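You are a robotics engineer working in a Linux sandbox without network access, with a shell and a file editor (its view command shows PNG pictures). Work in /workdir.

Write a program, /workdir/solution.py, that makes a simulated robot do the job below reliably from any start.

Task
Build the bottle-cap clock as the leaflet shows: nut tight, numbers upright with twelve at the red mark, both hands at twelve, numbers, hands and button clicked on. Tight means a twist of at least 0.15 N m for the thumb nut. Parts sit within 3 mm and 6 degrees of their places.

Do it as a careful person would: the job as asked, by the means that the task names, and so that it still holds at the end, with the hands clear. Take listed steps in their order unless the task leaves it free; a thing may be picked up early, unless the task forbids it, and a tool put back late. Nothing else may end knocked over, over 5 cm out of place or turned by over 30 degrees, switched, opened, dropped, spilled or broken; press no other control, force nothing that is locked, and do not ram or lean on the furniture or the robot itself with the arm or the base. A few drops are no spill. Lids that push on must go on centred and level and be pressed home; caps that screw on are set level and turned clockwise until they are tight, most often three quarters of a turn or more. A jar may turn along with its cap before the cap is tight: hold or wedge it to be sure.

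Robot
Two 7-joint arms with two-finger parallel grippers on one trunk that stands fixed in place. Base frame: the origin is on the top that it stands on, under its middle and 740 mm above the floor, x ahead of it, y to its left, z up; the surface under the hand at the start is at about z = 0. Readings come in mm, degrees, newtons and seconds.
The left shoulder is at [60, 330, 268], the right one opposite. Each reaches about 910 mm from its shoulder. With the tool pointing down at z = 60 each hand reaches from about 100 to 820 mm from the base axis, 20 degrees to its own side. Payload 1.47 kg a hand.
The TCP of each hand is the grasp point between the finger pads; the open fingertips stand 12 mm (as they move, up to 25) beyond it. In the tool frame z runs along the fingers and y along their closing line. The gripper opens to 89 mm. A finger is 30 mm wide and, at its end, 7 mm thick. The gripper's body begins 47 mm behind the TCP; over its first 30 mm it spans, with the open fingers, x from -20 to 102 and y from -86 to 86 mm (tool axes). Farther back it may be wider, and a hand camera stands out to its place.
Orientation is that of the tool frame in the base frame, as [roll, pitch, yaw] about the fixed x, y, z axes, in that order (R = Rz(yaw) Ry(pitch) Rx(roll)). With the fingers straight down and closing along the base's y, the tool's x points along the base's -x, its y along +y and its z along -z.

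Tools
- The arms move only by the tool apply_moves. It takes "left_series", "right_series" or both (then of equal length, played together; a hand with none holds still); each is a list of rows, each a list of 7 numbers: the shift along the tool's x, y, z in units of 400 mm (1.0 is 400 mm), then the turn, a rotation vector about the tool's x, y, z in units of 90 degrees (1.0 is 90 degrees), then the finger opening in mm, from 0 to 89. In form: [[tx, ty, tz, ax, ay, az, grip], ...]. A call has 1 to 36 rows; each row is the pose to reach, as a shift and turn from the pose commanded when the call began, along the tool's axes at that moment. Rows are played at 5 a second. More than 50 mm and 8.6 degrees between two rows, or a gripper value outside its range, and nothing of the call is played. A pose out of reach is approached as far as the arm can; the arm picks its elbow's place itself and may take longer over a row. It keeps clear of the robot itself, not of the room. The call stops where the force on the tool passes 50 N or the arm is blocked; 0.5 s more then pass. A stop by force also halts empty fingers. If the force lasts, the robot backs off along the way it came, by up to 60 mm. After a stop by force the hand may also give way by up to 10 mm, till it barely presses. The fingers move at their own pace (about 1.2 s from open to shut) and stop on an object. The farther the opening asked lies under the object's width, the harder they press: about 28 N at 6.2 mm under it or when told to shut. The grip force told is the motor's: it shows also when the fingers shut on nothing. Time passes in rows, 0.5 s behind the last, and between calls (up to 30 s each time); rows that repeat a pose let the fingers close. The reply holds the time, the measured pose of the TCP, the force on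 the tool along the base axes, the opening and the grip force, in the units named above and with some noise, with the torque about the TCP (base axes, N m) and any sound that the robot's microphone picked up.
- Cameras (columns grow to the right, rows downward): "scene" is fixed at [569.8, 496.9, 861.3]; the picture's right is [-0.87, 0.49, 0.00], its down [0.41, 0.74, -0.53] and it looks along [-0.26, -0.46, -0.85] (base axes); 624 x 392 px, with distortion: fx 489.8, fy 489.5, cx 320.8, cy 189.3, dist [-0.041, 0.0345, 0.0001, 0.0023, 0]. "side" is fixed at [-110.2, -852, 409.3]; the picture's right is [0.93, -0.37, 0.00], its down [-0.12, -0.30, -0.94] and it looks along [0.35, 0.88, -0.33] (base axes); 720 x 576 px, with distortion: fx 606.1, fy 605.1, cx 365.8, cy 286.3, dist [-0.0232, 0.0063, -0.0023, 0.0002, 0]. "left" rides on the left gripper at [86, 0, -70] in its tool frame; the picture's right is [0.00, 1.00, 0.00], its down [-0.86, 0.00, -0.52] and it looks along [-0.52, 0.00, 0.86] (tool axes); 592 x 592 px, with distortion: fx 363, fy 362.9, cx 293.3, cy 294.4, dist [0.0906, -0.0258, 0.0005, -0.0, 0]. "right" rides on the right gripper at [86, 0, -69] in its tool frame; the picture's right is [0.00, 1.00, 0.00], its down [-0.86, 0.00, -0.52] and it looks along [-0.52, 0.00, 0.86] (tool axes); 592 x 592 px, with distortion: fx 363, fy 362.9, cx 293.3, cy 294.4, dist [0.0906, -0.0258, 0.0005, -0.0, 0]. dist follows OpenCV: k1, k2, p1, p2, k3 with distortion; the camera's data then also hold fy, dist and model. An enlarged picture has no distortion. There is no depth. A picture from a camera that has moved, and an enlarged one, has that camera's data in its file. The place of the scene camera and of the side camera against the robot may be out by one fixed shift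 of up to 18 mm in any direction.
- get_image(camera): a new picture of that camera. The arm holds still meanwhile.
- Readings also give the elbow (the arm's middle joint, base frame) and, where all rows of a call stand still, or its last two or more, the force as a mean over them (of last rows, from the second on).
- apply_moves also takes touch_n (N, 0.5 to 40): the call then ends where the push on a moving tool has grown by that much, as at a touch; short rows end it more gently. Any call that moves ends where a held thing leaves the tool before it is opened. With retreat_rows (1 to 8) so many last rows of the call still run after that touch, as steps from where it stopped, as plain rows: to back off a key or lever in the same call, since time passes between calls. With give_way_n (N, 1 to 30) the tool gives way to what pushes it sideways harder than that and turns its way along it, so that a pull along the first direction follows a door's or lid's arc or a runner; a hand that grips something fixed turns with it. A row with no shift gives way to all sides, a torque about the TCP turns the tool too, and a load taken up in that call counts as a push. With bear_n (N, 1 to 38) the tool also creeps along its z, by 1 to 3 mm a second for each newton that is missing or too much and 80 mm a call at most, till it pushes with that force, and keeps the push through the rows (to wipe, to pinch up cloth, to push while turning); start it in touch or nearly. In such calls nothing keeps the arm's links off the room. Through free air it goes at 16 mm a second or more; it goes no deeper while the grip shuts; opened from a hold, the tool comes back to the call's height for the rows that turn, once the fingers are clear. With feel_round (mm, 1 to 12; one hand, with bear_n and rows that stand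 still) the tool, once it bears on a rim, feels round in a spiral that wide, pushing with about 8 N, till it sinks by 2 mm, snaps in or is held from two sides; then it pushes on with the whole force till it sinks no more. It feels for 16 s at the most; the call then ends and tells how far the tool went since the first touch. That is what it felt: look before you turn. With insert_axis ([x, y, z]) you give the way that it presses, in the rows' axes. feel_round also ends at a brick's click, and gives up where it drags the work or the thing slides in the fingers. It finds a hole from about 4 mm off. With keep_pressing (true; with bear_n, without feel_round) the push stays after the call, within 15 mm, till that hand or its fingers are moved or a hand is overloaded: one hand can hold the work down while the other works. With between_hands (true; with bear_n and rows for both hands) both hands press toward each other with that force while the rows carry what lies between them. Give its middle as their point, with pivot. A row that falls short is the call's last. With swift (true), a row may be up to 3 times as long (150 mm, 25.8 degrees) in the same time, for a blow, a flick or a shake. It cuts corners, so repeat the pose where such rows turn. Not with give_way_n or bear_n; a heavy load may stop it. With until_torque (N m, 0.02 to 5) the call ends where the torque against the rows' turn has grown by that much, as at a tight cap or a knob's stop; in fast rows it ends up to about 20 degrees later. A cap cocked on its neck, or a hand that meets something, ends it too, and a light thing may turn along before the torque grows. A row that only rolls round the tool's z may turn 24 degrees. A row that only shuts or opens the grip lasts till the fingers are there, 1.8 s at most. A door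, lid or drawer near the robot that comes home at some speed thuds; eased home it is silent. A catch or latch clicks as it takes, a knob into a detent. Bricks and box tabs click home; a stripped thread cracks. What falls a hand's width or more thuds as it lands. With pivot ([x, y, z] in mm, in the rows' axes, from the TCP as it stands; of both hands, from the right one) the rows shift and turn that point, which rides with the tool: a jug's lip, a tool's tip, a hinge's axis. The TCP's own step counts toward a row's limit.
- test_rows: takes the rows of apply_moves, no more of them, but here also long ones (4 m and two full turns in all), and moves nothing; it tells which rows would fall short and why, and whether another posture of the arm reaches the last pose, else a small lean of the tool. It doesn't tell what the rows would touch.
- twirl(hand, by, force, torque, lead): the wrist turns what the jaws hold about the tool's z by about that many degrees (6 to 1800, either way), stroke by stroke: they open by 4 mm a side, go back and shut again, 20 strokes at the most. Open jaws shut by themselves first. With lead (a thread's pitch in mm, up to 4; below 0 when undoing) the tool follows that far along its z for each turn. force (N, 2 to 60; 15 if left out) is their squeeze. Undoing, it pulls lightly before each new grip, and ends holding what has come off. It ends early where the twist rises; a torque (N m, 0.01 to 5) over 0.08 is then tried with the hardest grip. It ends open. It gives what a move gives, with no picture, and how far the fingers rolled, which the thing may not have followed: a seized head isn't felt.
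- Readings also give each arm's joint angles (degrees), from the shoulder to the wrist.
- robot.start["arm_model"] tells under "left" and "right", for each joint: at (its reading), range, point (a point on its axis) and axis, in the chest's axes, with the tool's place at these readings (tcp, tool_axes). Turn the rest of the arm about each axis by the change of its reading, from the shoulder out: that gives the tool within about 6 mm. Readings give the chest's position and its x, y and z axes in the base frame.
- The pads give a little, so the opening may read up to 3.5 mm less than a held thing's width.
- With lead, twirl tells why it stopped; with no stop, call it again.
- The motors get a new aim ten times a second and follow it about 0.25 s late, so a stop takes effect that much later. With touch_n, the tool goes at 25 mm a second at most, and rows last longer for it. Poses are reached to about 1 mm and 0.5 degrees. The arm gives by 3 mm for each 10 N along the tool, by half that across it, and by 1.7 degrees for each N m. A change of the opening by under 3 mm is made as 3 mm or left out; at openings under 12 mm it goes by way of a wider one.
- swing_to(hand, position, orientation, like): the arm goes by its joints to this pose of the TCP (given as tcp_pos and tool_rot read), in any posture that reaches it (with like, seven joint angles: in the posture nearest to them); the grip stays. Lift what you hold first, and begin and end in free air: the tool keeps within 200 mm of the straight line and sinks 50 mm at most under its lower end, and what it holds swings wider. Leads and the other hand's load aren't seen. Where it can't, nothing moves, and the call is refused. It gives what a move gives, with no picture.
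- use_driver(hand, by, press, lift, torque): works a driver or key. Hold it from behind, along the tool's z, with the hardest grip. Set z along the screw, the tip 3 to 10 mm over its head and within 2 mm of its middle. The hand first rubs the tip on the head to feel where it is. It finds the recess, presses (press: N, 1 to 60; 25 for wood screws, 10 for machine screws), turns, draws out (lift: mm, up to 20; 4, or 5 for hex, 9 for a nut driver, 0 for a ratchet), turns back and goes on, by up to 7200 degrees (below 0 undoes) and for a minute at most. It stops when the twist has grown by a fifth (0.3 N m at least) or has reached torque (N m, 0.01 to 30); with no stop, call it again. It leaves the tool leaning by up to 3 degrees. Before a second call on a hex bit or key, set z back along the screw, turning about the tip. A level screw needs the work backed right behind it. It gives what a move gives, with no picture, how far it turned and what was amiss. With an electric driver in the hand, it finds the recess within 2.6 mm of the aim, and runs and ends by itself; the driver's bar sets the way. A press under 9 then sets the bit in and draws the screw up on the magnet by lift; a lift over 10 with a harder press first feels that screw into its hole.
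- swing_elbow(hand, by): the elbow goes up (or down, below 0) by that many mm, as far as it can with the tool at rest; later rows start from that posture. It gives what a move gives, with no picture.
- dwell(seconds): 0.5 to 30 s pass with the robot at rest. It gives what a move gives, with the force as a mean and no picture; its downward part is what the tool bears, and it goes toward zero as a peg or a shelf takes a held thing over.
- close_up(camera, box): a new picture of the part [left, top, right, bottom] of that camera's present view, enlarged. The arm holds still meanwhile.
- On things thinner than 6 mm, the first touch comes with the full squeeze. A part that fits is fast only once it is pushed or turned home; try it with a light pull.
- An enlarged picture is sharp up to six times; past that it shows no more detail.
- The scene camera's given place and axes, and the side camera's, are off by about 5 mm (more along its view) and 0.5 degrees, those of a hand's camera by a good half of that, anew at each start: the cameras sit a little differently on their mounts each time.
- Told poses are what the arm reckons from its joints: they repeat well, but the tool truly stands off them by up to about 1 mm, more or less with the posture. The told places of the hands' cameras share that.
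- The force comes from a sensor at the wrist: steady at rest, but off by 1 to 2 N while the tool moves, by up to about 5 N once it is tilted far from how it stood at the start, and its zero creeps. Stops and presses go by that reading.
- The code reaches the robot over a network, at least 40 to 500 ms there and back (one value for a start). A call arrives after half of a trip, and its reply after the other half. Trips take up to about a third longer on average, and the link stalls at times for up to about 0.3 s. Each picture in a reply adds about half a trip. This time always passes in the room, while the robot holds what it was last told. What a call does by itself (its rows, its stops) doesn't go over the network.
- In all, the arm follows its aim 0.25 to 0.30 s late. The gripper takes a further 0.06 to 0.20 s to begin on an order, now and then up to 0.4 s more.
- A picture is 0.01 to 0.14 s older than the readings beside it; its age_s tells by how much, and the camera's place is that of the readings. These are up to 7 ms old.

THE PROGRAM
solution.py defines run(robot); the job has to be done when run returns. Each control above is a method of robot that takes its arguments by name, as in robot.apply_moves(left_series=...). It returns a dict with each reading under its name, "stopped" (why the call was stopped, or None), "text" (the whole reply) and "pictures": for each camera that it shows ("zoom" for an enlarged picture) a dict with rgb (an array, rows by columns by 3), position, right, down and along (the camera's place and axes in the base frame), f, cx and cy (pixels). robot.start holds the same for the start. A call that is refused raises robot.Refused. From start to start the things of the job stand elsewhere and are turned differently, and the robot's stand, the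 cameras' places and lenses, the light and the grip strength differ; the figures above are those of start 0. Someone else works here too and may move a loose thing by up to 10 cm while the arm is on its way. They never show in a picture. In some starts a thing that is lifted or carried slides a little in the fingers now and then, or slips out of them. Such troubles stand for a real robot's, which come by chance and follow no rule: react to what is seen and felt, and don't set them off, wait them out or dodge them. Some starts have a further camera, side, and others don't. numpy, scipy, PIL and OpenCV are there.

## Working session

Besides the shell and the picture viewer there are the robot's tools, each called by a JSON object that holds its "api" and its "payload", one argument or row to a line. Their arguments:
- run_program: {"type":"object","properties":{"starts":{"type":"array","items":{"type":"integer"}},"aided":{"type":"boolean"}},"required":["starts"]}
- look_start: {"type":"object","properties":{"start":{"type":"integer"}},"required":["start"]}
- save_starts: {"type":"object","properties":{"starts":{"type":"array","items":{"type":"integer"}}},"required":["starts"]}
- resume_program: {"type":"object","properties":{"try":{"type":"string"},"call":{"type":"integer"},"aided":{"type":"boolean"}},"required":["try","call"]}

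Start 0 reads:
time_s: 0.0
left_tcp_pos: [462.4, -2.4, 348.7]
left_tool_rot: [-180.0, 0.0, -180.0]
left_contact_force: [0.0, 0.0, 0.0]
left_torque: [0.0, 0.0, 0.0]
left_gripper_width: 88.8
left_finger_force: 0.1
left_joint angles: [28.2, 9.2, 12.8, 86.2, -2.1, 84.8, -139.1]
left_elbow: [140.2, 273.9, 549.1]
right_tcp_pos: [357.7, -360.2, 317.2]
right_tool_rot: [-180.0, 0.0, -180.0]
right_contact_force: [0.0, 0.0, 0.0]
right_torque: [0.0, 0.0, 0.0]
right_gripper_width: 88.8
right_finger_force: 0.0
right_joint angles: [-53.7, -44.6, 32.5, 132.5, 22.2, 87.5, 149.7]
right_elbow: [-21.1, -173.0, 507.9]
chest position: [-0.1, 0.1, 268.0]
chest axes: [[1.0, 0.0, 0.0], [0.0, 1.0, 0.0], [0.0, 0.0, 1.0]]
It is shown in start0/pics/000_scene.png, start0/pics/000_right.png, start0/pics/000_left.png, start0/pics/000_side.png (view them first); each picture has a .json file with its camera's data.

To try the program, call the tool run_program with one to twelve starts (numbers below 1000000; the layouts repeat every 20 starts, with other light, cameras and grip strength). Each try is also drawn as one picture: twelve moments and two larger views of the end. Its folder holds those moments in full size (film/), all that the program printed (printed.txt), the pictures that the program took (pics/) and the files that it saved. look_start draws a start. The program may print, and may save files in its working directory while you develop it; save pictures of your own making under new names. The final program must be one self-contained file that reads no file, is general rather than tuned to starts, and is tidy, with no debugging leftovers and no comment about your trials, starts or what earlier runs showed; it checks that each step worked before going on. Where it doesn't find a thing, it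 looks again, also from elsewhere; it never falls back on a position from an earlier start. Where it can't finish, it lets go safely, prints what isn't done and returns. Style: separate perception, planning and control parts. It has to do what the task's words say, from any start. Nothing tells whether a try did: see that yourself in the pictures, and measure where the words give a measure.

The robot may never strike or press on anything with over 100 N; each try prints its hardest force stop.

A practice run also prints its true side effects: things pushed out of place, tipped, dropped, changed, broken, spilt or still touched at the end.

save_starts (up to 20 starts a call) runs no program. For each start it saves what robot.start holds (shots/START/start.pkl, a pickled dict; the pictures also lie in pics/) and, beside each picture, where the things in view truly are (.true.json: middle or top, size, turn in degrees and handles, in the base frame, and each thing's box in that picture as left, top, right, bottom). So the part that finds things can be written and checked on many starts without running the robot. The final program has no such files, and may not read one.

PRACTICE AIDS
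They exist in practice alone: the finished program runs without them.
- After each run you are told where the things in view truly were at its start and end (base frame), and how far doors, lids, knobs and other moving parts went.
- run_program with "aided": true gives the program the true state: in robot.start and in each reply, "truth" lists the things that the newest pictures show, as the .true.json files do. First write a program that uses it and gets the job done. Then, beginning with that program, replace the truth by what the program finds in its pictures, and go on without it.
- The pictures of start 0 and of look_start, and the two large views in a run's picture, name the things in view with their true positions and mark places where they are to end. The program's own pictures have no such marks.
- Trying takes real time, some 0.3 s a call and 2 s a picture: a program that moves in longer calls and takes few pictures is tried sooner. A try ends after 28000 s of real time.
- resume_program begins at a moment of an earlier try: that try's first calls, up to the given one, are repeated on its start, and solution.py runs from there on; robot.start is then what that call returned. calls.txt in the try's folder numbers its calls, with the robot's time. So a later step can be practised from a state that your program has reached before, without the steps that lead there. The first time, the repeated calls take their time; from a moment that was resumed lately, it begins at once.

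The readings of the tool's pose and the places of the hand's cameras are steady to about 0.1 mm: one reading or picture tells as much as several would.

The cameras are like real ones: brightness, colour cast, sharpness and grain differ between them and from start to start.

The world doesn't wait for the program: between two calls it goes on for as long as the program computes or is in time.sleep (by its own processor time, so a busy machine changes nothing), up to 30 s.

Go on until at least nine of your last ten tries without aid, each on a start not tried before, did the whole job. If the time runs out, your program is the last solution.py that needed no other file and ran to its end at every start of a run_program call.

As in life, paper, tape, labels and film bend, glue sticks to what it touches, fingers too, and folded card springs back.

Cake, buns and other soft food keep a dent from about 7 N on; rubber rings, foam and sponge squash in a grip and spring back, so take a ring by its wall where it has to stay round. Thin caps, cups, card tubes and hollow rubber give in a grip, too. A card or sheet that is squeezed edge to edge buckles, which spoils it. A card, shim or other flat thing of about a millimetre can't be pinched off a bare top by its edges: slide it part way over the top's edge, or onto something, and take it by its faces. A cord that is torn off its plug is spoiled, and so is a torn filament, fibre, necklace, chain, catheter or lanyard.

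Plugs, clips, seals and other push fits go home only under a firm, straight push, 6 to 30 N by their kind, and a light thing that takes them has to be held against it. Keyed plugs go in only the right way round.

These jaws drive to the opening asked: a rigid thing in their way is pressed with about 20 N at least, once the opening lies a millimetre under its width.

```bash
cd /workdir; ls -laR . | head -50; nproc; free -g; python3 -c "import sys, numpy, scipy, cv2, PIL; print(sys.version, numpy.__version__, scipy.__version__, cv2.__version__, PIL.__version__)"
```

```text
.:
total 16
drwxr-xr-x  4 agent agent 4096 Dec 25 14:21 .
drwxr-xr-x 22 root  root  4096 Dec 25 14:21 ..
drwxr-xr-x  2 agent agent 4096 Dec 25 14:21 pics
drwxr-xr-x  3 agent agent 4096 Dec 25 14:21 start0

./pics:
total 8
drwxr-xr-x 2 agent agent 4096 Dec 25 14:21 .
drwxr-xr-x 4 agent agent 4096 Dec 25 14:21 ..

./start0:
total 12
drwxr-xr-x 3 agent agent 4096 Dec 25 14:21 .
drwxr-xr-x 4 agent agent 4096 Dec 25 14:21 ..
drwxr-xr-x 2 agent agent 4096 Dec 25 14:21 pics

./start0/pics:
total 1784
drwxr-xr-x 2 agent agent   4096 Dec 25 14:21 .
drwxr-xr-x 3 agent agent   4096 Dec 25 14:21 ..
-rw-r--r-- 1 agent agent    269 Jan  1  1970 000_left.json
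-rw-r--r-- 1 agent agent 505278 Jan  1  1970 000_left.png
-rw-r--r-- 1 agent agent    270 Jan  1  1970 000_right.json
-rw-r--r-- 1 agent agent 391845 Jan  1  1970 000_right.png
-rw-r--r-- 1 agent agent    270 Jan  1  1970 000_scene.json
-rw-r--r-- 1 agent agent 370279 Jan  1  1970 000_scene.png
-rw-r--r-- 1 agent agent    275 Jan  1  1970 000_side.json
-rw-r--r-- 1 agent agent 524624 Jan  1  1970 000_side.png
2
               total        used        free      shared  buff/cache   available
Mem:               3           0           3           0           0           3
Swap:              0           0           0
3.13.15 (main, Aug  5 2026, 12:25:43) [GCC 15.3.0] 2.3.5 1.16.1 4.12.0 12.3.0
```

View /workdir/start0/pics/000_scene.png

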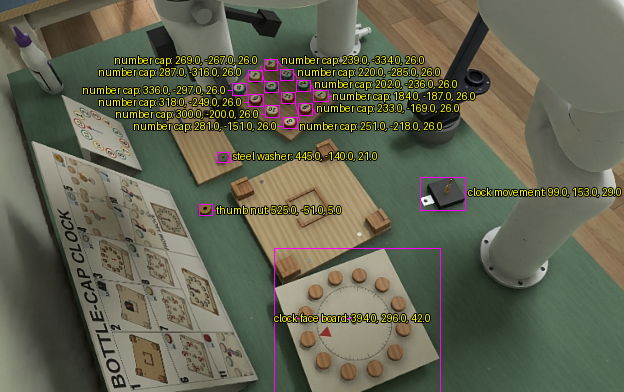

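View /workdir/start0/pics/000_right.png

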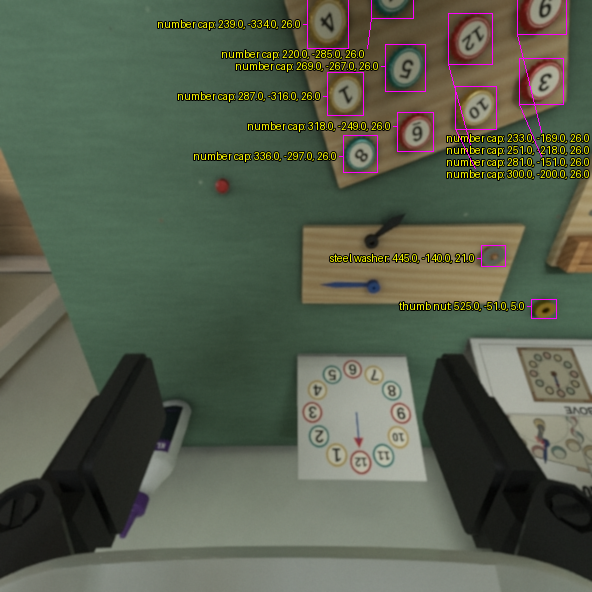

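View /workdir/start0/pics/000_left.png

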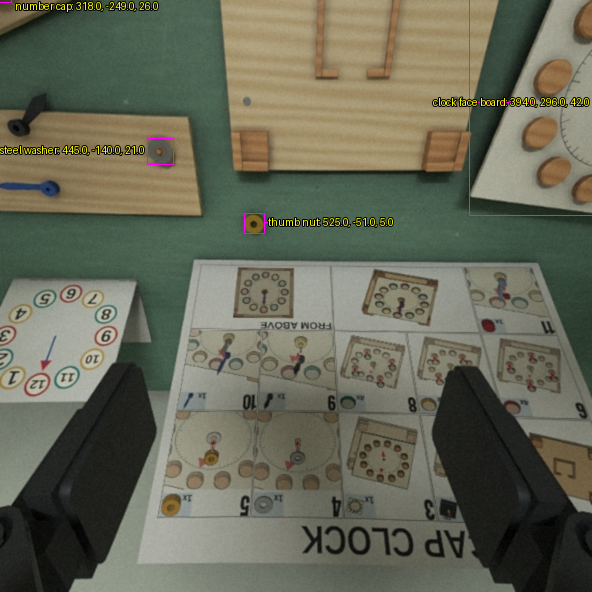

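View /workdir/start0/pics/000_side.png

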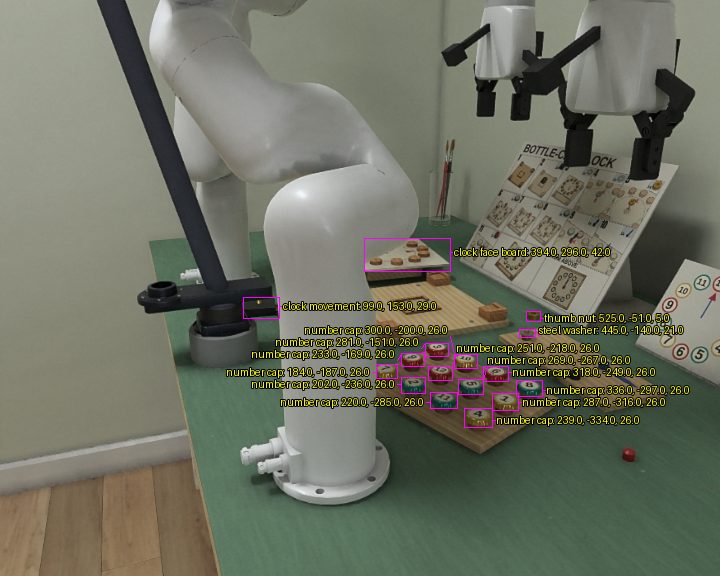

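{"api": "save_starts", "payload": {
  "starts": [0,1,2,3,4,5,6,7,8,9,10,11,12,13,14,15,16,17,18,19]
}}

```text
shots/0: start.pkl, pics/000_scene.true.json, pics/000_right.true.json, pics/000_left.true.json, pics/000_side.true.json
shots/1: start.pkl, pics/000_scene.true.json, pics/000_right.true.json, pics/000_left.true.json, pics/000_side.true.json
shots/2: start.pkl, pics/000_scene.true.json, pics/000_right.true.json, pics/000_left.true.json, pics/000_side.true.json
shots/3: start.pkl, pics/000_scene.true.json, pics/000_right.true.json, pics/000_left.true.json, pics/000_side.true.json
shots/4: start.pkl, pics/000_scene.true.json, pics/000_right.true.json, pics/000_left.true.json, pics/000_side.true.json
shots/5: start.pkl, pics/000_scene.true.json, pics/000_right.true.json, pics/000_left.true.json, pics/000_side.true.json
shots/6: start.pkl, pics/000_scene.true.json, pics/000_right.true.json, pics/000_left.true.json, pics/000_side.true.json
shots/7: start.pkl, pics/000_scene.true.json, pics/000_right.true.json, pics/000_left.true.json, pics/000_side.true.json
shots/8: start.pkl, pics/000_scene.true.json, pics/000_right.true.json, pics/000_left.true.json, pics/000_side.true.json
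shots/9: start.pkl, pics/000_scene.true.json, pics/000_right.true.json, pics/000_left.true.json, pics/000_side.true.json
shots/10: start.pkl, pics/000_scene.true.json, pics/000_right.true.json, pics/000_left.true.json, pics/000_side.true.json
shots/11: start.pkl, pics/000_scene.true.json, pics/000_right.true.json, pics/000_left.true.json, pics/000_side.true.json
shots/12: start.pkl, pics/000_scene.true.json, pics/000_right.true.json, pics/000_left.true.json, pics/000_side.true.json
shots/13: start.pkl, pics/000_scene.true.json, pics/000_right.true.json, pics/000_left.true.json, pics/000_side.true.json
shots/14: start.pkl, pics/000_scene.true.json, pics/000_right.true.json, pics/000_left.true.json, pics/000_side.true.json
shots/15: start.pkl, pics/000_scene.true.json, pics/000_right.true.json, pics/000_left.true.json, pics/000_side.true.json
shots/16: start.pkl, pics/000_scene.true.json, pics/000_right.true.json, pics/000_left.true.json, pics/000_side.true.json
shots/17: start.pkl, pics/000_scene.true.json, pics/000_right.true.json, pics/000_left.true.json, pics/000_side.true.json
shots/18: start.pkl, pics/000_scene.true.json, pics/000_right.true.json, pics/000_left.true.json, pics/000_side.true.json
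shots/19: start.pkl, pics/000_scene.true.json, pics/000_right.true.json, pics/000_left.true.json, pics/000_side.true.json
```

```bash
cd /workdir; cat start0/pics/*.json; echo; ls -R shots | head -40
```

```text
{"position": [376.4, -2.3, 418.7], "right": [-0.0003, 1.0, -0.0008], "down": [0.8549, 0.0006, 0.5188], "along": [0.5188, -0.0004, -0.8549], "f": 363.0, "cx": 293.3, "cy": 294.4, "fy": 362.9, "dist": [0.0906, -0.0258, 0.0005, -0.0, 0], "model": "radial", "age_s": 0.024}{"position": [272.2, -359.9, 386.9], "right": [-0.001, 1.0, -0.0009], "down": [0.8556, 0.0013, 0.5176], "along": [0.5176, -0.0002, -0.8556], "f": 363.0, "cx": 293.3, "cy": 294.4, "fy": 362.9, "dist": [0.0906, -0.0258, 0.0005, -0.0, 0], "model": "radial", "age_s": 0.022}{"position": [569.8, 496.9, 861.3], "right": [-0.872, 0.4895, 0.0], "down": [0.4142, 0.738, -0.5327], "along": [-0.2608, -0.4645, -0.8463], "f": 489.8, "cx": 320.8, "cy": 189.3, "fy": 489.5, "dist": [-0.041, 0.0345, 0.0001, 0.0023, 0], "model": "radial", "age_s": 0.019}{"position": [-110.2, -852.0, 409.3], "right": [0.9299, -0.3678, 0.0], "down": [-0.1203, -0.3042, -0.945], "along": [0.3475, 0.8787, -0.3271], "f": 606.1, "cx": 365.8, "cy": 286.3, "fy": 605.1, "dist": [-0.0232, 0.0063, -0.0023, 0.0002, 0], "model": "radial", "age_s": 0.022}
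shots:
0
1
10
11
12
13
14
15
16
17
18
19
2
3
4
5
6
7
8
9

shots/0:
pics
start.pkl

shots/0/pics:
000_left.json
000_left.png
000_left.true.json
000_right.json
000_right.png
000_right.true.json
000_scene.json
000_scene.png
000_scene.true.json
000_side.json
000_side.png
000_side.true.json
```

```bash
cd /workdir; cat shots/0/pics/000_scene.true.json | python3 -m json.tool --compact | head -c 6000; echo; python3 -c "
import pickle
d=pickle.load(open('shots/0/start.pkl','rb'))
for k,v in d.items():
    if k=='pictures':
        for c,p in v.items():
            print(c,{a:(b if a!='rgb' else b.shape) for a,b in p.items()})
    else: print(k,repr(v))
"
```

```text
{"time_s":0.0,"things":[{"name":"clock movement","centre":[99.0,153.0,29.0],"size":[56.0,80.0,58.0],"yaw":-100.0,"tilt":0,"foot_top_z":[0.0,58.0],"box":[420,177,465,210]},{"name":"clock face board","centre":[394.0,296.0,42.0],"size":[210.0,210.0,14.0],"yaw":-98.0,"tilt":0,"foot_top_z":[35.0,49.0],"box":[274,248,440,394]},{"name":"steel washer","centre":[445.0,-140.0,21.0],"size":[24.0,24.0,2.0],"yaw":-90.0,"tilt":0,"foot_top_z":[20.0,22.0],"box":[217,152,229,162]},{"name":"number cap","centre":[184.0,-187.0,26.0],"size":[32.0,32.0,6.0],"yaw":-58.0,"tilt":0,"foot_top_z":[23.0,29.0],"box":[313,90,328,101]},{"name":"number cap","centre":[202.0,-236.0,26.0],"size":[32.0,32.0,6.0],"yaw":-95.0,"tilt":0,"foot_top_z":[23.0,29.0],"box":[296,80,310,91]},{"name":"number cap","centre":[220.0,-285.0,26.0],"size":[32.0,32.0,6.0],"yaw":-65.0,"tilt":0,"foot_top_z":[23.0,29.0],"box":[280,69,293,80]},{"name":"number cap","centre":[239.0,-334.0,26.0],"size":[32.0,32.0,6.0],"yaw":-40.0,"tilt":0,"foot_top_z":[23.0,29.0],"box":[264,59,277,70]},{"name":"number cap","centre":[233.0,-169.0,26.0],"size":[32.0,32.0,6.0],"yaw":-80.0,"tilt":0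,"foot_top_z":[23.0,29.0],"box":[298,103,312,115]},{"name":"number cap","centre":[251.0,-218.0,26.0],"size":[32.0,32.0,6.0],"yaw":-52.0,"tilt":0,"foot_top_z":[23.0,29.0],"box":[281,92,295,103]},{"name":"number cap","centre":[269.0,-267.0,26.0],"size":[32.0,32.0,6.0],"yaw":-102.0,"tilt":0,"foot_top_z":[23.0,29.0],"box":[264,81,278,92]},{"name":"number cap","centre":[287.0,-316.0,26.0],"size":[32.0,32.0,6.0],"yaw":-62.0,"tilt":0,"foot_top_z":[23.0,29.0],"box":[248,70,262,81]},{"name":"number cap","centre":[281.0,-151.0,26.0],"size":[32.0,32.0,6.0],"yaw":-85.0,"tilt":0,"foot_top_z":[23.0,29.0],"box":[283,117,297,128]},{"name":"number cap","centre":[300.0,-200.0,26.0],"size":[32.0,32.0,6.0],"yaw":-46.0,"tilt":0,"foot_top_z":[23.0,29.0],"box":[265,105,279,117]},{"name":"number cap","centre":[318.0,-249.0,26.0],"size":[32.0,32.0,6.0],"yaw":-76.0,"tilt":0,"foot_top_z":[23.0,29.0],"box":[248,94,263,106]},{"name":"number cap","centre":[336.0,-297.0,26.0],"size":[32.0,32.0,6.0],"yaw":-35.0,"tilt":0,"foot_top_z":[23.0,29.0],"box":[232,83,246,95]},{"name":"thumb nut","centre":[525.0,-51.0,5.0],"size":[23.0,23.0,9.0],"yaw":-140.0,"tilt":0,"foot_top_z":[0.0,9.0],"box":[199,204,212,215]}]}

stopped None
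text 'time_s: 0.0\nleft_tcp_pos: [462.4, -2.4, 348.7]\nleft_tool_rot: [-180.0, 0.0, -180.0]\nleft_contact_force: [0.0, 0.0, 0.0]\nleft_torque: [0.0, 0.0, 0.0]\nleft_gripper_width: 88.8\nleft_finger_force: 0.1\nleft_joint angles: [28.2, 9.2, 12.8, 86.2, -2.1, 84.8, -139.1]\nleft_elbow: [140.2, 273.9, 549.1]\nright_tcp_pos: [357.7, -360.2, 317.2]\nright_tool_rot: [-180.0, 0.0, -180.0]\nright_contact_force: [0.0, 0.0, 0.0]\nright_torque: [0.0, 0.0, 0.0]\nright_gripper_width: 88.8\nright_finger_force: 0.0\nright_joint angles: [-53.7, -44.6, 32.5, 132.5, 22.2, 87.5, 149.7]\nright_elbow: [-21.1, -173.0, 507.9]\nchest position: [-0.1, 0.1, 268.0]\nchest axes: [[1.0, 0.0, 0.0], [0.0, 1.0, 0.0], [0.0, 0.0, 1.0]]'
time_s 0.0
left_tcp_pos [462.4, -2.4, 348.7]
left_tool_rot [-180.0, 0.0, -180.0]
left_contact_force [0.0, 0.0, 0.0]
left_torque [0.0, 0.0, 0.0]
left_gripper_width 88.8
left_finger_force 0.1
left_joint angles [28.2, 9.2, 12.8, 86.2, -2.1, 84.8, -139.1]
left_elbow [140.2, 273.9, 549.1]
right_tcp_pos [357.7, -360.2, 317.2]
right_tool_rot [-180.0, 0.0, -180.0]
right_contact_force [0.0, 0.0, 0.0]
right_torque [0.0, 0.0, 0.0]
right_gripper_width 88.8
right_finger_force 0.0
right_joint angles [-53.7, -44.6, 32.5, 132.5, 22.2, 87.5, 149.7]
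right_elbow [-21.1, -173.0, 507.9]
chest position [-0.1, 0.1, 268.0]
chest axes [[1.0, 0.0, 0.0], [0.0, 1.0, 0.0], [0.0, 0.0, 1.0]]
scene {'position': array([569.8, 496.9, 861.3]), 'right': array([-0.872 ,  0.4895,  0.    ]), 'down': array([ 0.4142,  0.738 , -0.5327]), 'along': array([-0.2608, -0.4645, -0.8463]), 'f': 489.8, 'cx': 320.8, 'cy': 189.3, 'fy': 489.5, 'dist': array([-0.041 ,  0.0345,  0.0001,  0.0023,  0.    ]), 'model': 'radial', 'age_s': 0.019, 'rgb': (392, 624, 3)}
right {'position': array([ 272.2, -359.9,  386.9]), 'right': array([-1.e-03,  1.e+00, -9.e-04]), 'down': array([0.8556, 0.0013, 0.5176]), 'along': array([ 5.176e-01, -2.000e-04, -8.556e-01]), 'f': 363.0, 'cx': 293.3, 'cy': 294.4, 'fy': 362.9, 'dist': array([ 0.0906, -0.0258,  0.0005, -0.    ,  0.    ]), 'model': 'radial', 'age_s': 0.022, 'rgb': (592, 592, 3)}
left {'position': array([376.4,  -2.3, 418.7]), 'right': array([-3.e-04,  1.e+00, -8.e-04]), 'down': array([8.549e-01, 6.000e-04, 5.188e-01]), 'along': array([ 5.188e-01, -4.000e-04, -8.549e-01]), 'f': 363.0, 'cx': 293.3, 'cy': 294.4, 'fy': 362.9, 'dist': array([ 0.0906, -0.0258,  0.0005, -0.    ,  0.    ]), 'model': 'radial', 'age_s': 0.024, 'rgb': (592, 592, 3)}
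side {'position': array([-110.2, -852. ,  409.3]), 'right': array([ 0.9299, -0.3678,  0.    ]), 'down': array([-0.1203, -0.3042, -0.945 ]), 'along': array([ 0.3475,  0.8787, -0.3271]), 'f': 606.1, 'cx': 365.8, 'cy': 286.3, 'fy': 605.1, 'dist': array([-0.0232,  0.0063, -0.0023,  0.0002,  0.    ]), 'model': 'radial', 'age_s': 0.022, 'rgb': (576, 720, 3)}
arm_model {'left': {'at': [28.18, 9.18, 12.78, 86.2, -2.05, 84.83, -139.06], 'range': [[-175.0, 175.0], [-116.0, 118.0], [-175.0, 175.0], [-3.0, 181.0], [-175.0, 175.0], [-95.0, 178.0], [-175.0, 175.0]], 'point': [[60.0, 330.0, 0.0], [60.0, 330.0, 0.0], [101.2, 307.9, 289.3], [140.3, 273.8, 281.1], [404.8, 47.6, 327.5], [404.8, 47.6, 327.5], [462.2, -2.3, 230.5]], 'axis': [[0.0, 0.0, -1.0], [0.4723, 0.8815, 0.0], [-0.1406, 0.0753, -0.9872], [0.6531, 0.7564, -0.0353], [-0.7518, 0.6533, 0.0898], [0.656, 0.7548, 0.0003], [-0.0005, 0.0, 1.0]], 'slides': [False, False, False, False, False, False, False], 'tcp': [462.3, -2.3, 80.7], 'tool_axes': [[-1.0, 0.0009, -0.0005], [0.0009, 1.0, 0.0], [0.0005, 0.0, -1.0]]}, 'right': {'at': [-53.66, -44.63, 32.49, 132.53, 22.19, 87.49, 149.72], 'range': [[-175.0, 175.0], [-116.0, 118.0], [-175.0, 175.0], [-3.0, 181.0], [-175.0, 175.0], [-95.0, 178.0], [-175.0, 175.0]], 'point': [[60.0, -330.0, 0.0], [60.0, -330.0, 0.0], [-62.0, -164.2, 208.6], [-20.6, -172.9, 239.7], [292.3, -321.9, 296.1], [292.3, -321.9, 296.1], [357.9, -360.2, 199.1]], 'axis': [[0.0, 0.0, 1.0], [0.8055, 0.5926, 0.0], [-0.4163, 0.5659, 0.7117], [0.4528, 0.8078, -0.3774], [0.8624, -0.5042, -0.0444], [0.5047, 0.8633, -0.0001], [-0.0006, 0.0003, -1.0]], 'slides': [False, False, False, False, False, False, False], 'tcp': [357.8, -360.2, 49.3], 'tool_axes': [[-1.0, 0.0005, 0.0006], [0.0005, 1.0, 0.0003], [-0.0006, 0.0003, -1.0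]]}}
```

```bash
cd /workdir; mkdir -p tmp; python3 -c "
import cv2,numpy as np
for g in range(0,20,6):
    ims=[cv2.imread(f'shots/{i}/pics/000_scene.png') for i in range(g,min(g+6,20))]
    print([i.shape for i in ims])
    ims=[cv2.resize(i,(624,392)) for i in ims]
    while len(ims)<6: ims.append(np.zeros_like(ims[0]))
    cv2.imwrite(f'tmp/scenes{g}.png',np.vstack([np.hstack(ims[0:2]),np.hstack(ims[2:4]),np.hstack(ims[4:6])]))
"; ls shots/*/pics/*side.png
```

```text
[(392, 624, 3), (392, 624, 3), (392, 624, 3), (392, 624, 3), (392, 624, 3), (392, 624, 3)]
[(392, 624, 3), (392, 624, 3), (392, 624, 3), (392, 624, 3), (392, 624, 3), (392, 624, 3)]
[(392, 624, 3), (392, 624, 3), (392, 624, 3), (392, 624, 3), (392, 624, 3), (392, 624, 3)]
[(392, 624, 3), (392, 624, 3)]
shots/0/pics/000_side.png
shots/1/pics/000_side.png
shots/10/pics/000_side.png
shots/11/pics/000_side.png
shots/12/pics/000_side.png
shots/13/pics/000_side.png
shots/14/pics/000_side.png
shots/15/pics/000_side.png
shots/16/pics/000_side.png
shots/17/pics/000_side.png
shots/18/pics/000_side.png
shots/19/pics/000_side.png
shots/2/pics/000_side.png
shots/3/pics/000_side.png
shots/4/pics/000_side.png
shots/5/pics/000_side.png
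shots/6/pics/000_side.png
shots/7/pics/000_side.png
shots/8/pics/000_side.png
shots/9/pics/000_side.png
```

View /workdir/tmp/scenes0.png

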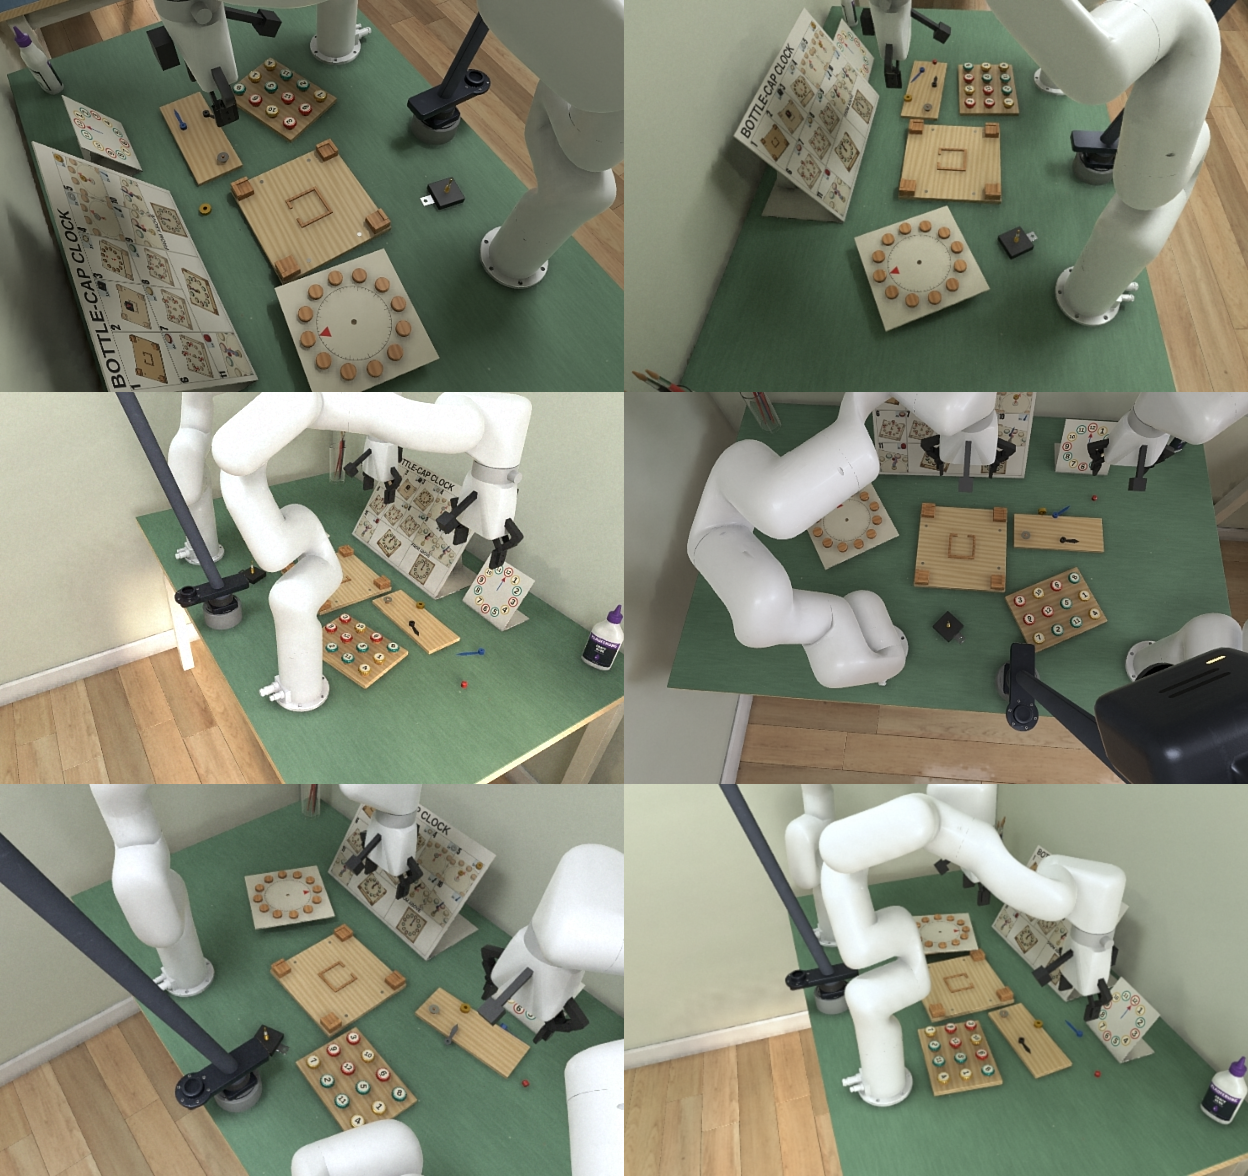

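View /workdir/tmp/scenes6.png

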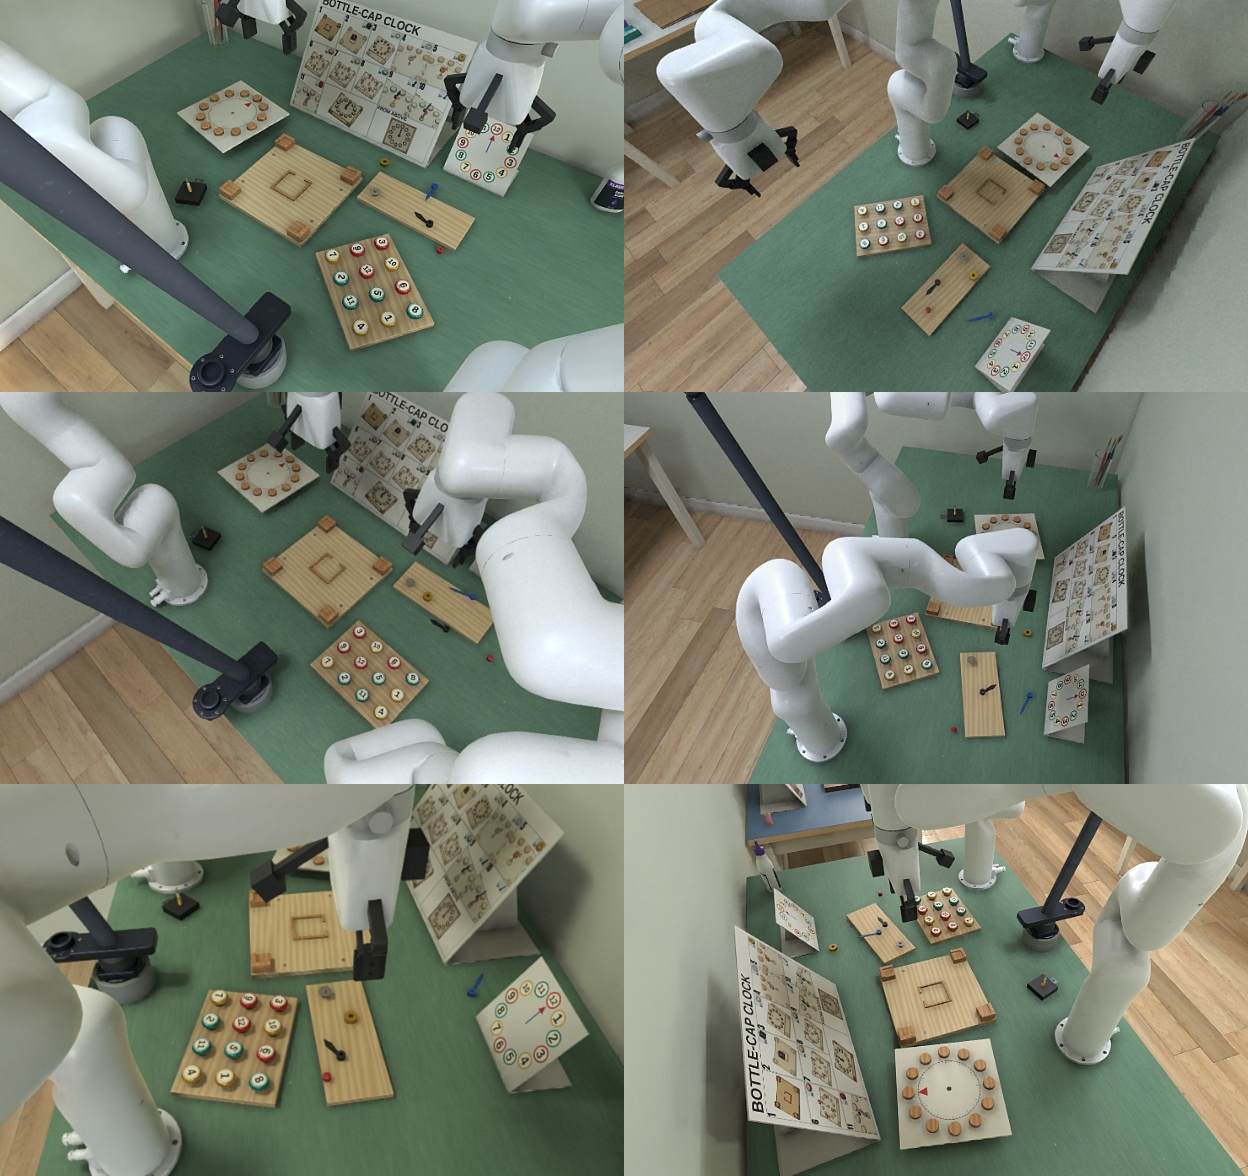

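View /workdir/tmp/scenes12.png

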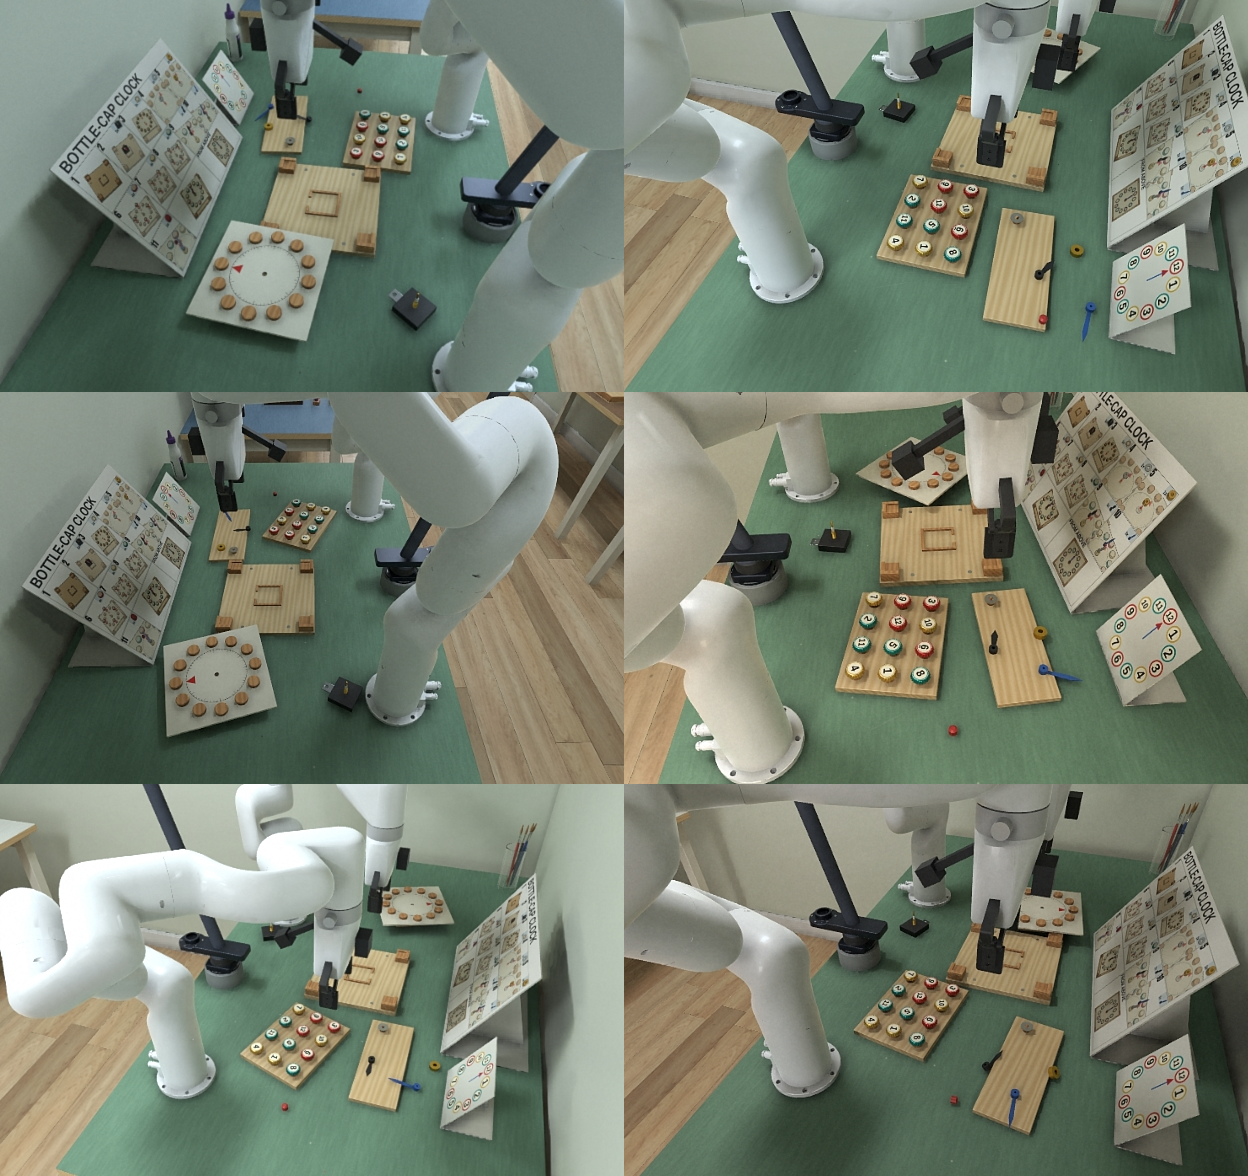

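```bash
cd /workdir; python3 -c "
import json,pickle,glob,numpy as np
for s in range(20):
    d=pickle.load(open(f'shots/{s}/start.pkl','rb'))
    th={}
    caps={}
    for f in glob.glob(f'shots/{s}/pics/*.true.json'):
        for t in json.load(open(f))['things']:
            if t['name']=='number cap': caps[tuple(t['centre'])]=t['yaw']
            else: th[t['name']]=t
    print(s,'L',d['left_tcp_pos'],'R',d['right_tcp_pos'],'scene',d['pictures']['scene']['position'],'side',d['pictures']['side']['position'])
    print('    ',' | '.join(f\"{k[-8:]} {[int(x) for x in v['centre']]} {int(v['yaw'])}\" for k,v in sorted(th.items())))
    c=np.array(list(caps)); y=np.array(list(caps.values()))
    print('     caps',len(c),c.mean(0).round(),c.min(0),c.max(0),y.min(),y.max())
"
```

```text
0 L [462.4, -2.4, 348.7] R [357.7, -360.2, 317.2] scene [569.8 496.9 861.3] side [-110.2 -852.   409.3]
     ce board [394, 296, 42] -98 | movement [99, 153, 29] -100 | l washer [445, -140, 21] -90 | humb nut [525, -51, 5] -140
     caps 12 [ 260. -242.   26.] [ 184. -334.   26.] [ 336. -151.   26.] -102.0 -35.0
1 L [462.2, -22.5, 265.0] R [352.9, -379.4, 321.4] scene [331.8 674.9 815.1] side [  25.5 -828.8  386. ]
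     ce board [396, 296, 42] -64 | movement [188, 215, 29] 120 | l washer [420, -176, 21] -93 | humb nut [478, -214, 15] -102
     caps 12 [ 259. -277.   26.] [ 202. -358.   26.] [ 316. -196.   26.] -119.0 -52.0
2 L [462.3, -24.0, 268.5] R [369.3, -475.8, 356.1] scene [ -295.  -1037.7   868.7] side [ 481.7 -245.4 1441. ]
     ce board [326, 283, 42] -89 | movement [140, 148, 29] 24 | l washer [411, -170, 21] -89 | humb nut [477, -228, 15] 104
     caps 12 [ 236. -276.   26.] [ 164. -365.   26.] [ 307. -186.   26.] -106.0 -39.0
3 L [360.5, 153.0, 349.9] R [429.3, -172.7, 278.8] scene [-137.1  146.9 1088.3] side [ 509.1  -29.6 1087.9]
     ce board [390, 461, 42] -58 | movement [117, 162, 29] 140 | l washer [386, -19, 21] -90 | humb nut [467, -65, 11] -84
     caps 12 [190. -97.  26.] [ 108. -190.   26.] [271.  -4.  26.] -95.0 -28.0
4 L [454.9, 86.6, 269.7] R [347.2, -306.0, 336.5] scene [-122.4 -440.9  940.3] side [ 421.5 -156.2 1477.6]
     ce board [401, 387, 42] -114 | movement [117, 47, 29] -154 | l washer [457, -112, 21] -81 | humb nut [520, -153, 15] -174
     caps 12 [ 202. -135.   26.] [ 145. -216.   26.] [259. -54.  26.] -126.0 -59.0
5 L [388.0, -52.2, 297.0] R [440.5, -465.1, 255.8] scene [  -71.9 -1108.2   916.6] side [ 539.3 -303.9 1431.6]
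     ce board [370, 182, 42] -103 | movement [160, 28, 29] 6 | l washer [408, -218, 21] -86 | humb nut [477, -280, 15] 73
     caps 12 [ 247. -305.   26.] [ 186. -389.   26.] [ 309. -221.   26.] -129.0 -62.0
6 L [383.3, 259.2, 344.8] R [436.5, -153.7, 287.3] scene [-166.5 -261.8  764.4] side [ -41.   -57.7 1323. ]
     ce board [438, 469, 42] -100 | movement [206, 379, 29] -64 | l washer [435, 31, 21] -90 | humb nut [541, 68, 5] 162
     caps 12 [231. -86.  26.] [ 143. -179.   26.] [320.   8.  26.] -159.0 -92.0
7 L [462.3, -23.1, 306.3] R [67.9, -730.7, 332.1] scene [ 577.4 -781.8  918.1] side [ 119.2  -18.9 1047.7]
     ce board [379, -72, 42] -94 | movement [107, -107, 29] -5 | l washer [414, -515, 21] -91 | humb nut [466, -539, 15] -161
     caps 12 [ 192. -576.   26.] [ 103. -669.   26.] [ 282. -483.   26.] -161.0 -94.0
8 L [359.7, 154.4, 342.1] R [363.4, -146.5, 320.1] scene [-126.7 -328.8  941.9] side [ 361.2   64.2 1123. ]
     ce board [450, 442, 42] -93 | movement [185, 411, 29] 19 | l washer [455, -79, 21] -86 | humb nut [456, -133, 15] -167
     caps 12 [ 210. -160.   26.] [ 157. -238.   26.] [263. -81.  26.] -123.0 -56.0
9 L [413.0, 412.9, 271.7] R [459.6, -55.2, 248.7] scene [ 437.9 -659.4 1146.7] side [ -58.7    3.2 1051.8]
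     ce board [426, 433, 42] -75 | movement [215, 521, 29] 102 | l washer [390, -43, 21] -76 | humb nut [532, 87, 5] 167
     caps 12 [188. -45.  26.] [ 104. -138.   26.] [273.  49.  26.] -91.0 -24.0
10 L [460.4, 45.1, 272.1] R [371.3, -276.0, 311.4] scene [ 278.3 -676.6  682.3] side [ -448.9 -1925.7   539.7]
     ce board [414, 366, 42] -110 | movement [74, 217, 29] 47 | l washer [355, -82, 21] -88 | humb nut [391, -141, 15] -82
     caps 12 [ 204. -166.   26.] [ 135. -254.   26.] [274. -77.  26.] -136.0 -69.0
11 L [388.4, 43.5, 275.6] R [379.0, -265.3, 312.7] scene [505.6 681.6 798.9] side [ -91.1  235.3 1411.5]
     ce board [396, 360, 42] -101 | movement [64, 159, 29] 108 | l washer [383, -95, 21] -74 | humb nut [565, -155, 5] 79
     caps 12 [ 232. -187.   26.] [ 172. -269.   26.] [ 291. -104.   26.] -117.0 -50.0
12 L [390.0, 34.7, 307.7] R [429.1, -475.7, 269.2] scene [249.7 637.3 724.5] side [   9.8  -60.1 1408.1]
     ce board [422, 209, 42] -95 | movement [161, 214, 29] -128 | l washer [454, -190, 21] -84 | humb nut [522, -243, 15] -103
     caps 12 [ 234. -237.   26.] [ 177. -318.   26.] [ 290. -156.   26.] -125.0 -58.0
13 L [456.2, 76.9, 267.9] R [390.8, -248.8, 327.1] scene [ 468.  -721.2  721.2] side [-138.1  234.6 1525.5]
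     ce board [399, 457, 42] -115 | movement [89, 149, 29] 80 | l washer [424, -117, 21] -86 | humb nut [540, -151, 5] 4
     caps 12 [ 277. -154.   26.] [ 223. -234.   26.] [331. -75.  26.] -121.0 -54.0
14 L [384.6, 73.5, 341.1] R [458.1, -447.6, 253.8] scene [228.3 706.9 753.7] side [ 9.0000e-01 -1.1900e+01  1.4275e+03]
     ce board [433, 293, 42] -74 | movement [175, 318, 29] -119 | l washer [457, -120, 21] -88 | humb nut [496, -136, 15] 167
     caps 12 [ 268. -253.   26.] [ 189. -346.   26.] [ 347. -161.   26.] -146.0 -79.0
15 L [461.1, 42.2, 226.6] R [388.7, -250.3, 329.6] scene [ 299.2 -712.3  687.5] side [  -86.9 -1515.6   653.9]
     ce board [314, 336, 42] -129 | movement [120, 121, 29] 80 | l washer [429, -83, 21] -87 | humb nut [503, -163, 15] -44
     caps 12 [ 258. -156.   26.] [ 194. -242.   26.] [322. -71.  26.] -131.0 -64.0
16 L [386.4, 64.4, 280.3] R [376.3, -269.6, 293.4] scene [ 547.8 -920.4  893.8] side [  93.4 -157.  1090.8]
     ce board [430, 442, 42] -71 | movement [61, 224, 29] -62 | l washer [444, -82, 21] -90 | humb nut [575, -153, 5] 10
     caps 12 [ 260. -174.   26.] [ 186. -265.   26.] [335. -83.  26.] -141.0 -74.0
17 L [387.7, 58.0, 298.2] R [381.7, -261.8, 321.9] scene [ 448.  -705.2  645.9] side [-165.6  -56.8 1026.9]
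     ce board [391, 311, 42] -83 | movement [84, 169, 29] -20 | l washer [429, -113, 21] -96 | humb nut [495, -200, 11] -115
     caps 12 [ 195. -131.   26.] [ 133. -216.   26.] [257. -47.  26.] -130.0 -63.0
18 L [388.9, -45.0, 335.4] R [445.0, -460.8, 264.5] scene [-185.7  418.5  956.9] side [ -62.2 -975.8  530.3]
     ce board [413, 239, 42] -109 | movement [122, 27, 29] -28 | l washer [446, -190, 21] -90 | humb nut [492, -255, 15] -33
     caps 12 [ 268. -306.   26.] [ 202. -392.   26.] [ 333. -220.   26.] -133.0 -66.0
19 L [462.2, -15.9, 309.0] R [68.1, -730.1, 305.4] scene [ 510.4 -796.3  921.6] side [  16.2 -304.2 1171.1]
     ce board [371, 254, 42] -78 | movement [76, 137, 29] -49 | l washer [445, -290, 21] -90 | humb nut [559, -312, 5] -77
     caps 12 [ 277. -402.   26.] [ 193. -495.   26.] [ 361. -308.   26.] -92.0 -25.0
```

```bash
cd /workdir; cat > solution.py <<'EOF'
import numpy as np, cv2, pickle
from scipy.spatial.transform import Rotation as Rot
def run(robot):
    def save(r,name):
        for c,p in r['pictures'].items():
            cv2.imwrite(f'x_{name}_{c}.png',p['rgb'][:,:,::-1])
            print(name,c,{k:(v if k!='rgb' else v.shape) for k,v in p.items()})
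    r=robot.swing_to(hand='left',position=[400,60,330],orientation=[0,140,0])
    print(r['text'])
    r=robot.get_image(camera='left'); save(r,'a'); print(r['text'])
    for i,(x,y) in enumerate([(x,y) for y in (60,200,340) for x in (60,220,380)]):
        r=robot.close_up(camera='left',box=[x,y,x+160,y+160]); save(r,f'z{i}')
    print(r['text'])
EOF
```

```text
(no output)
```

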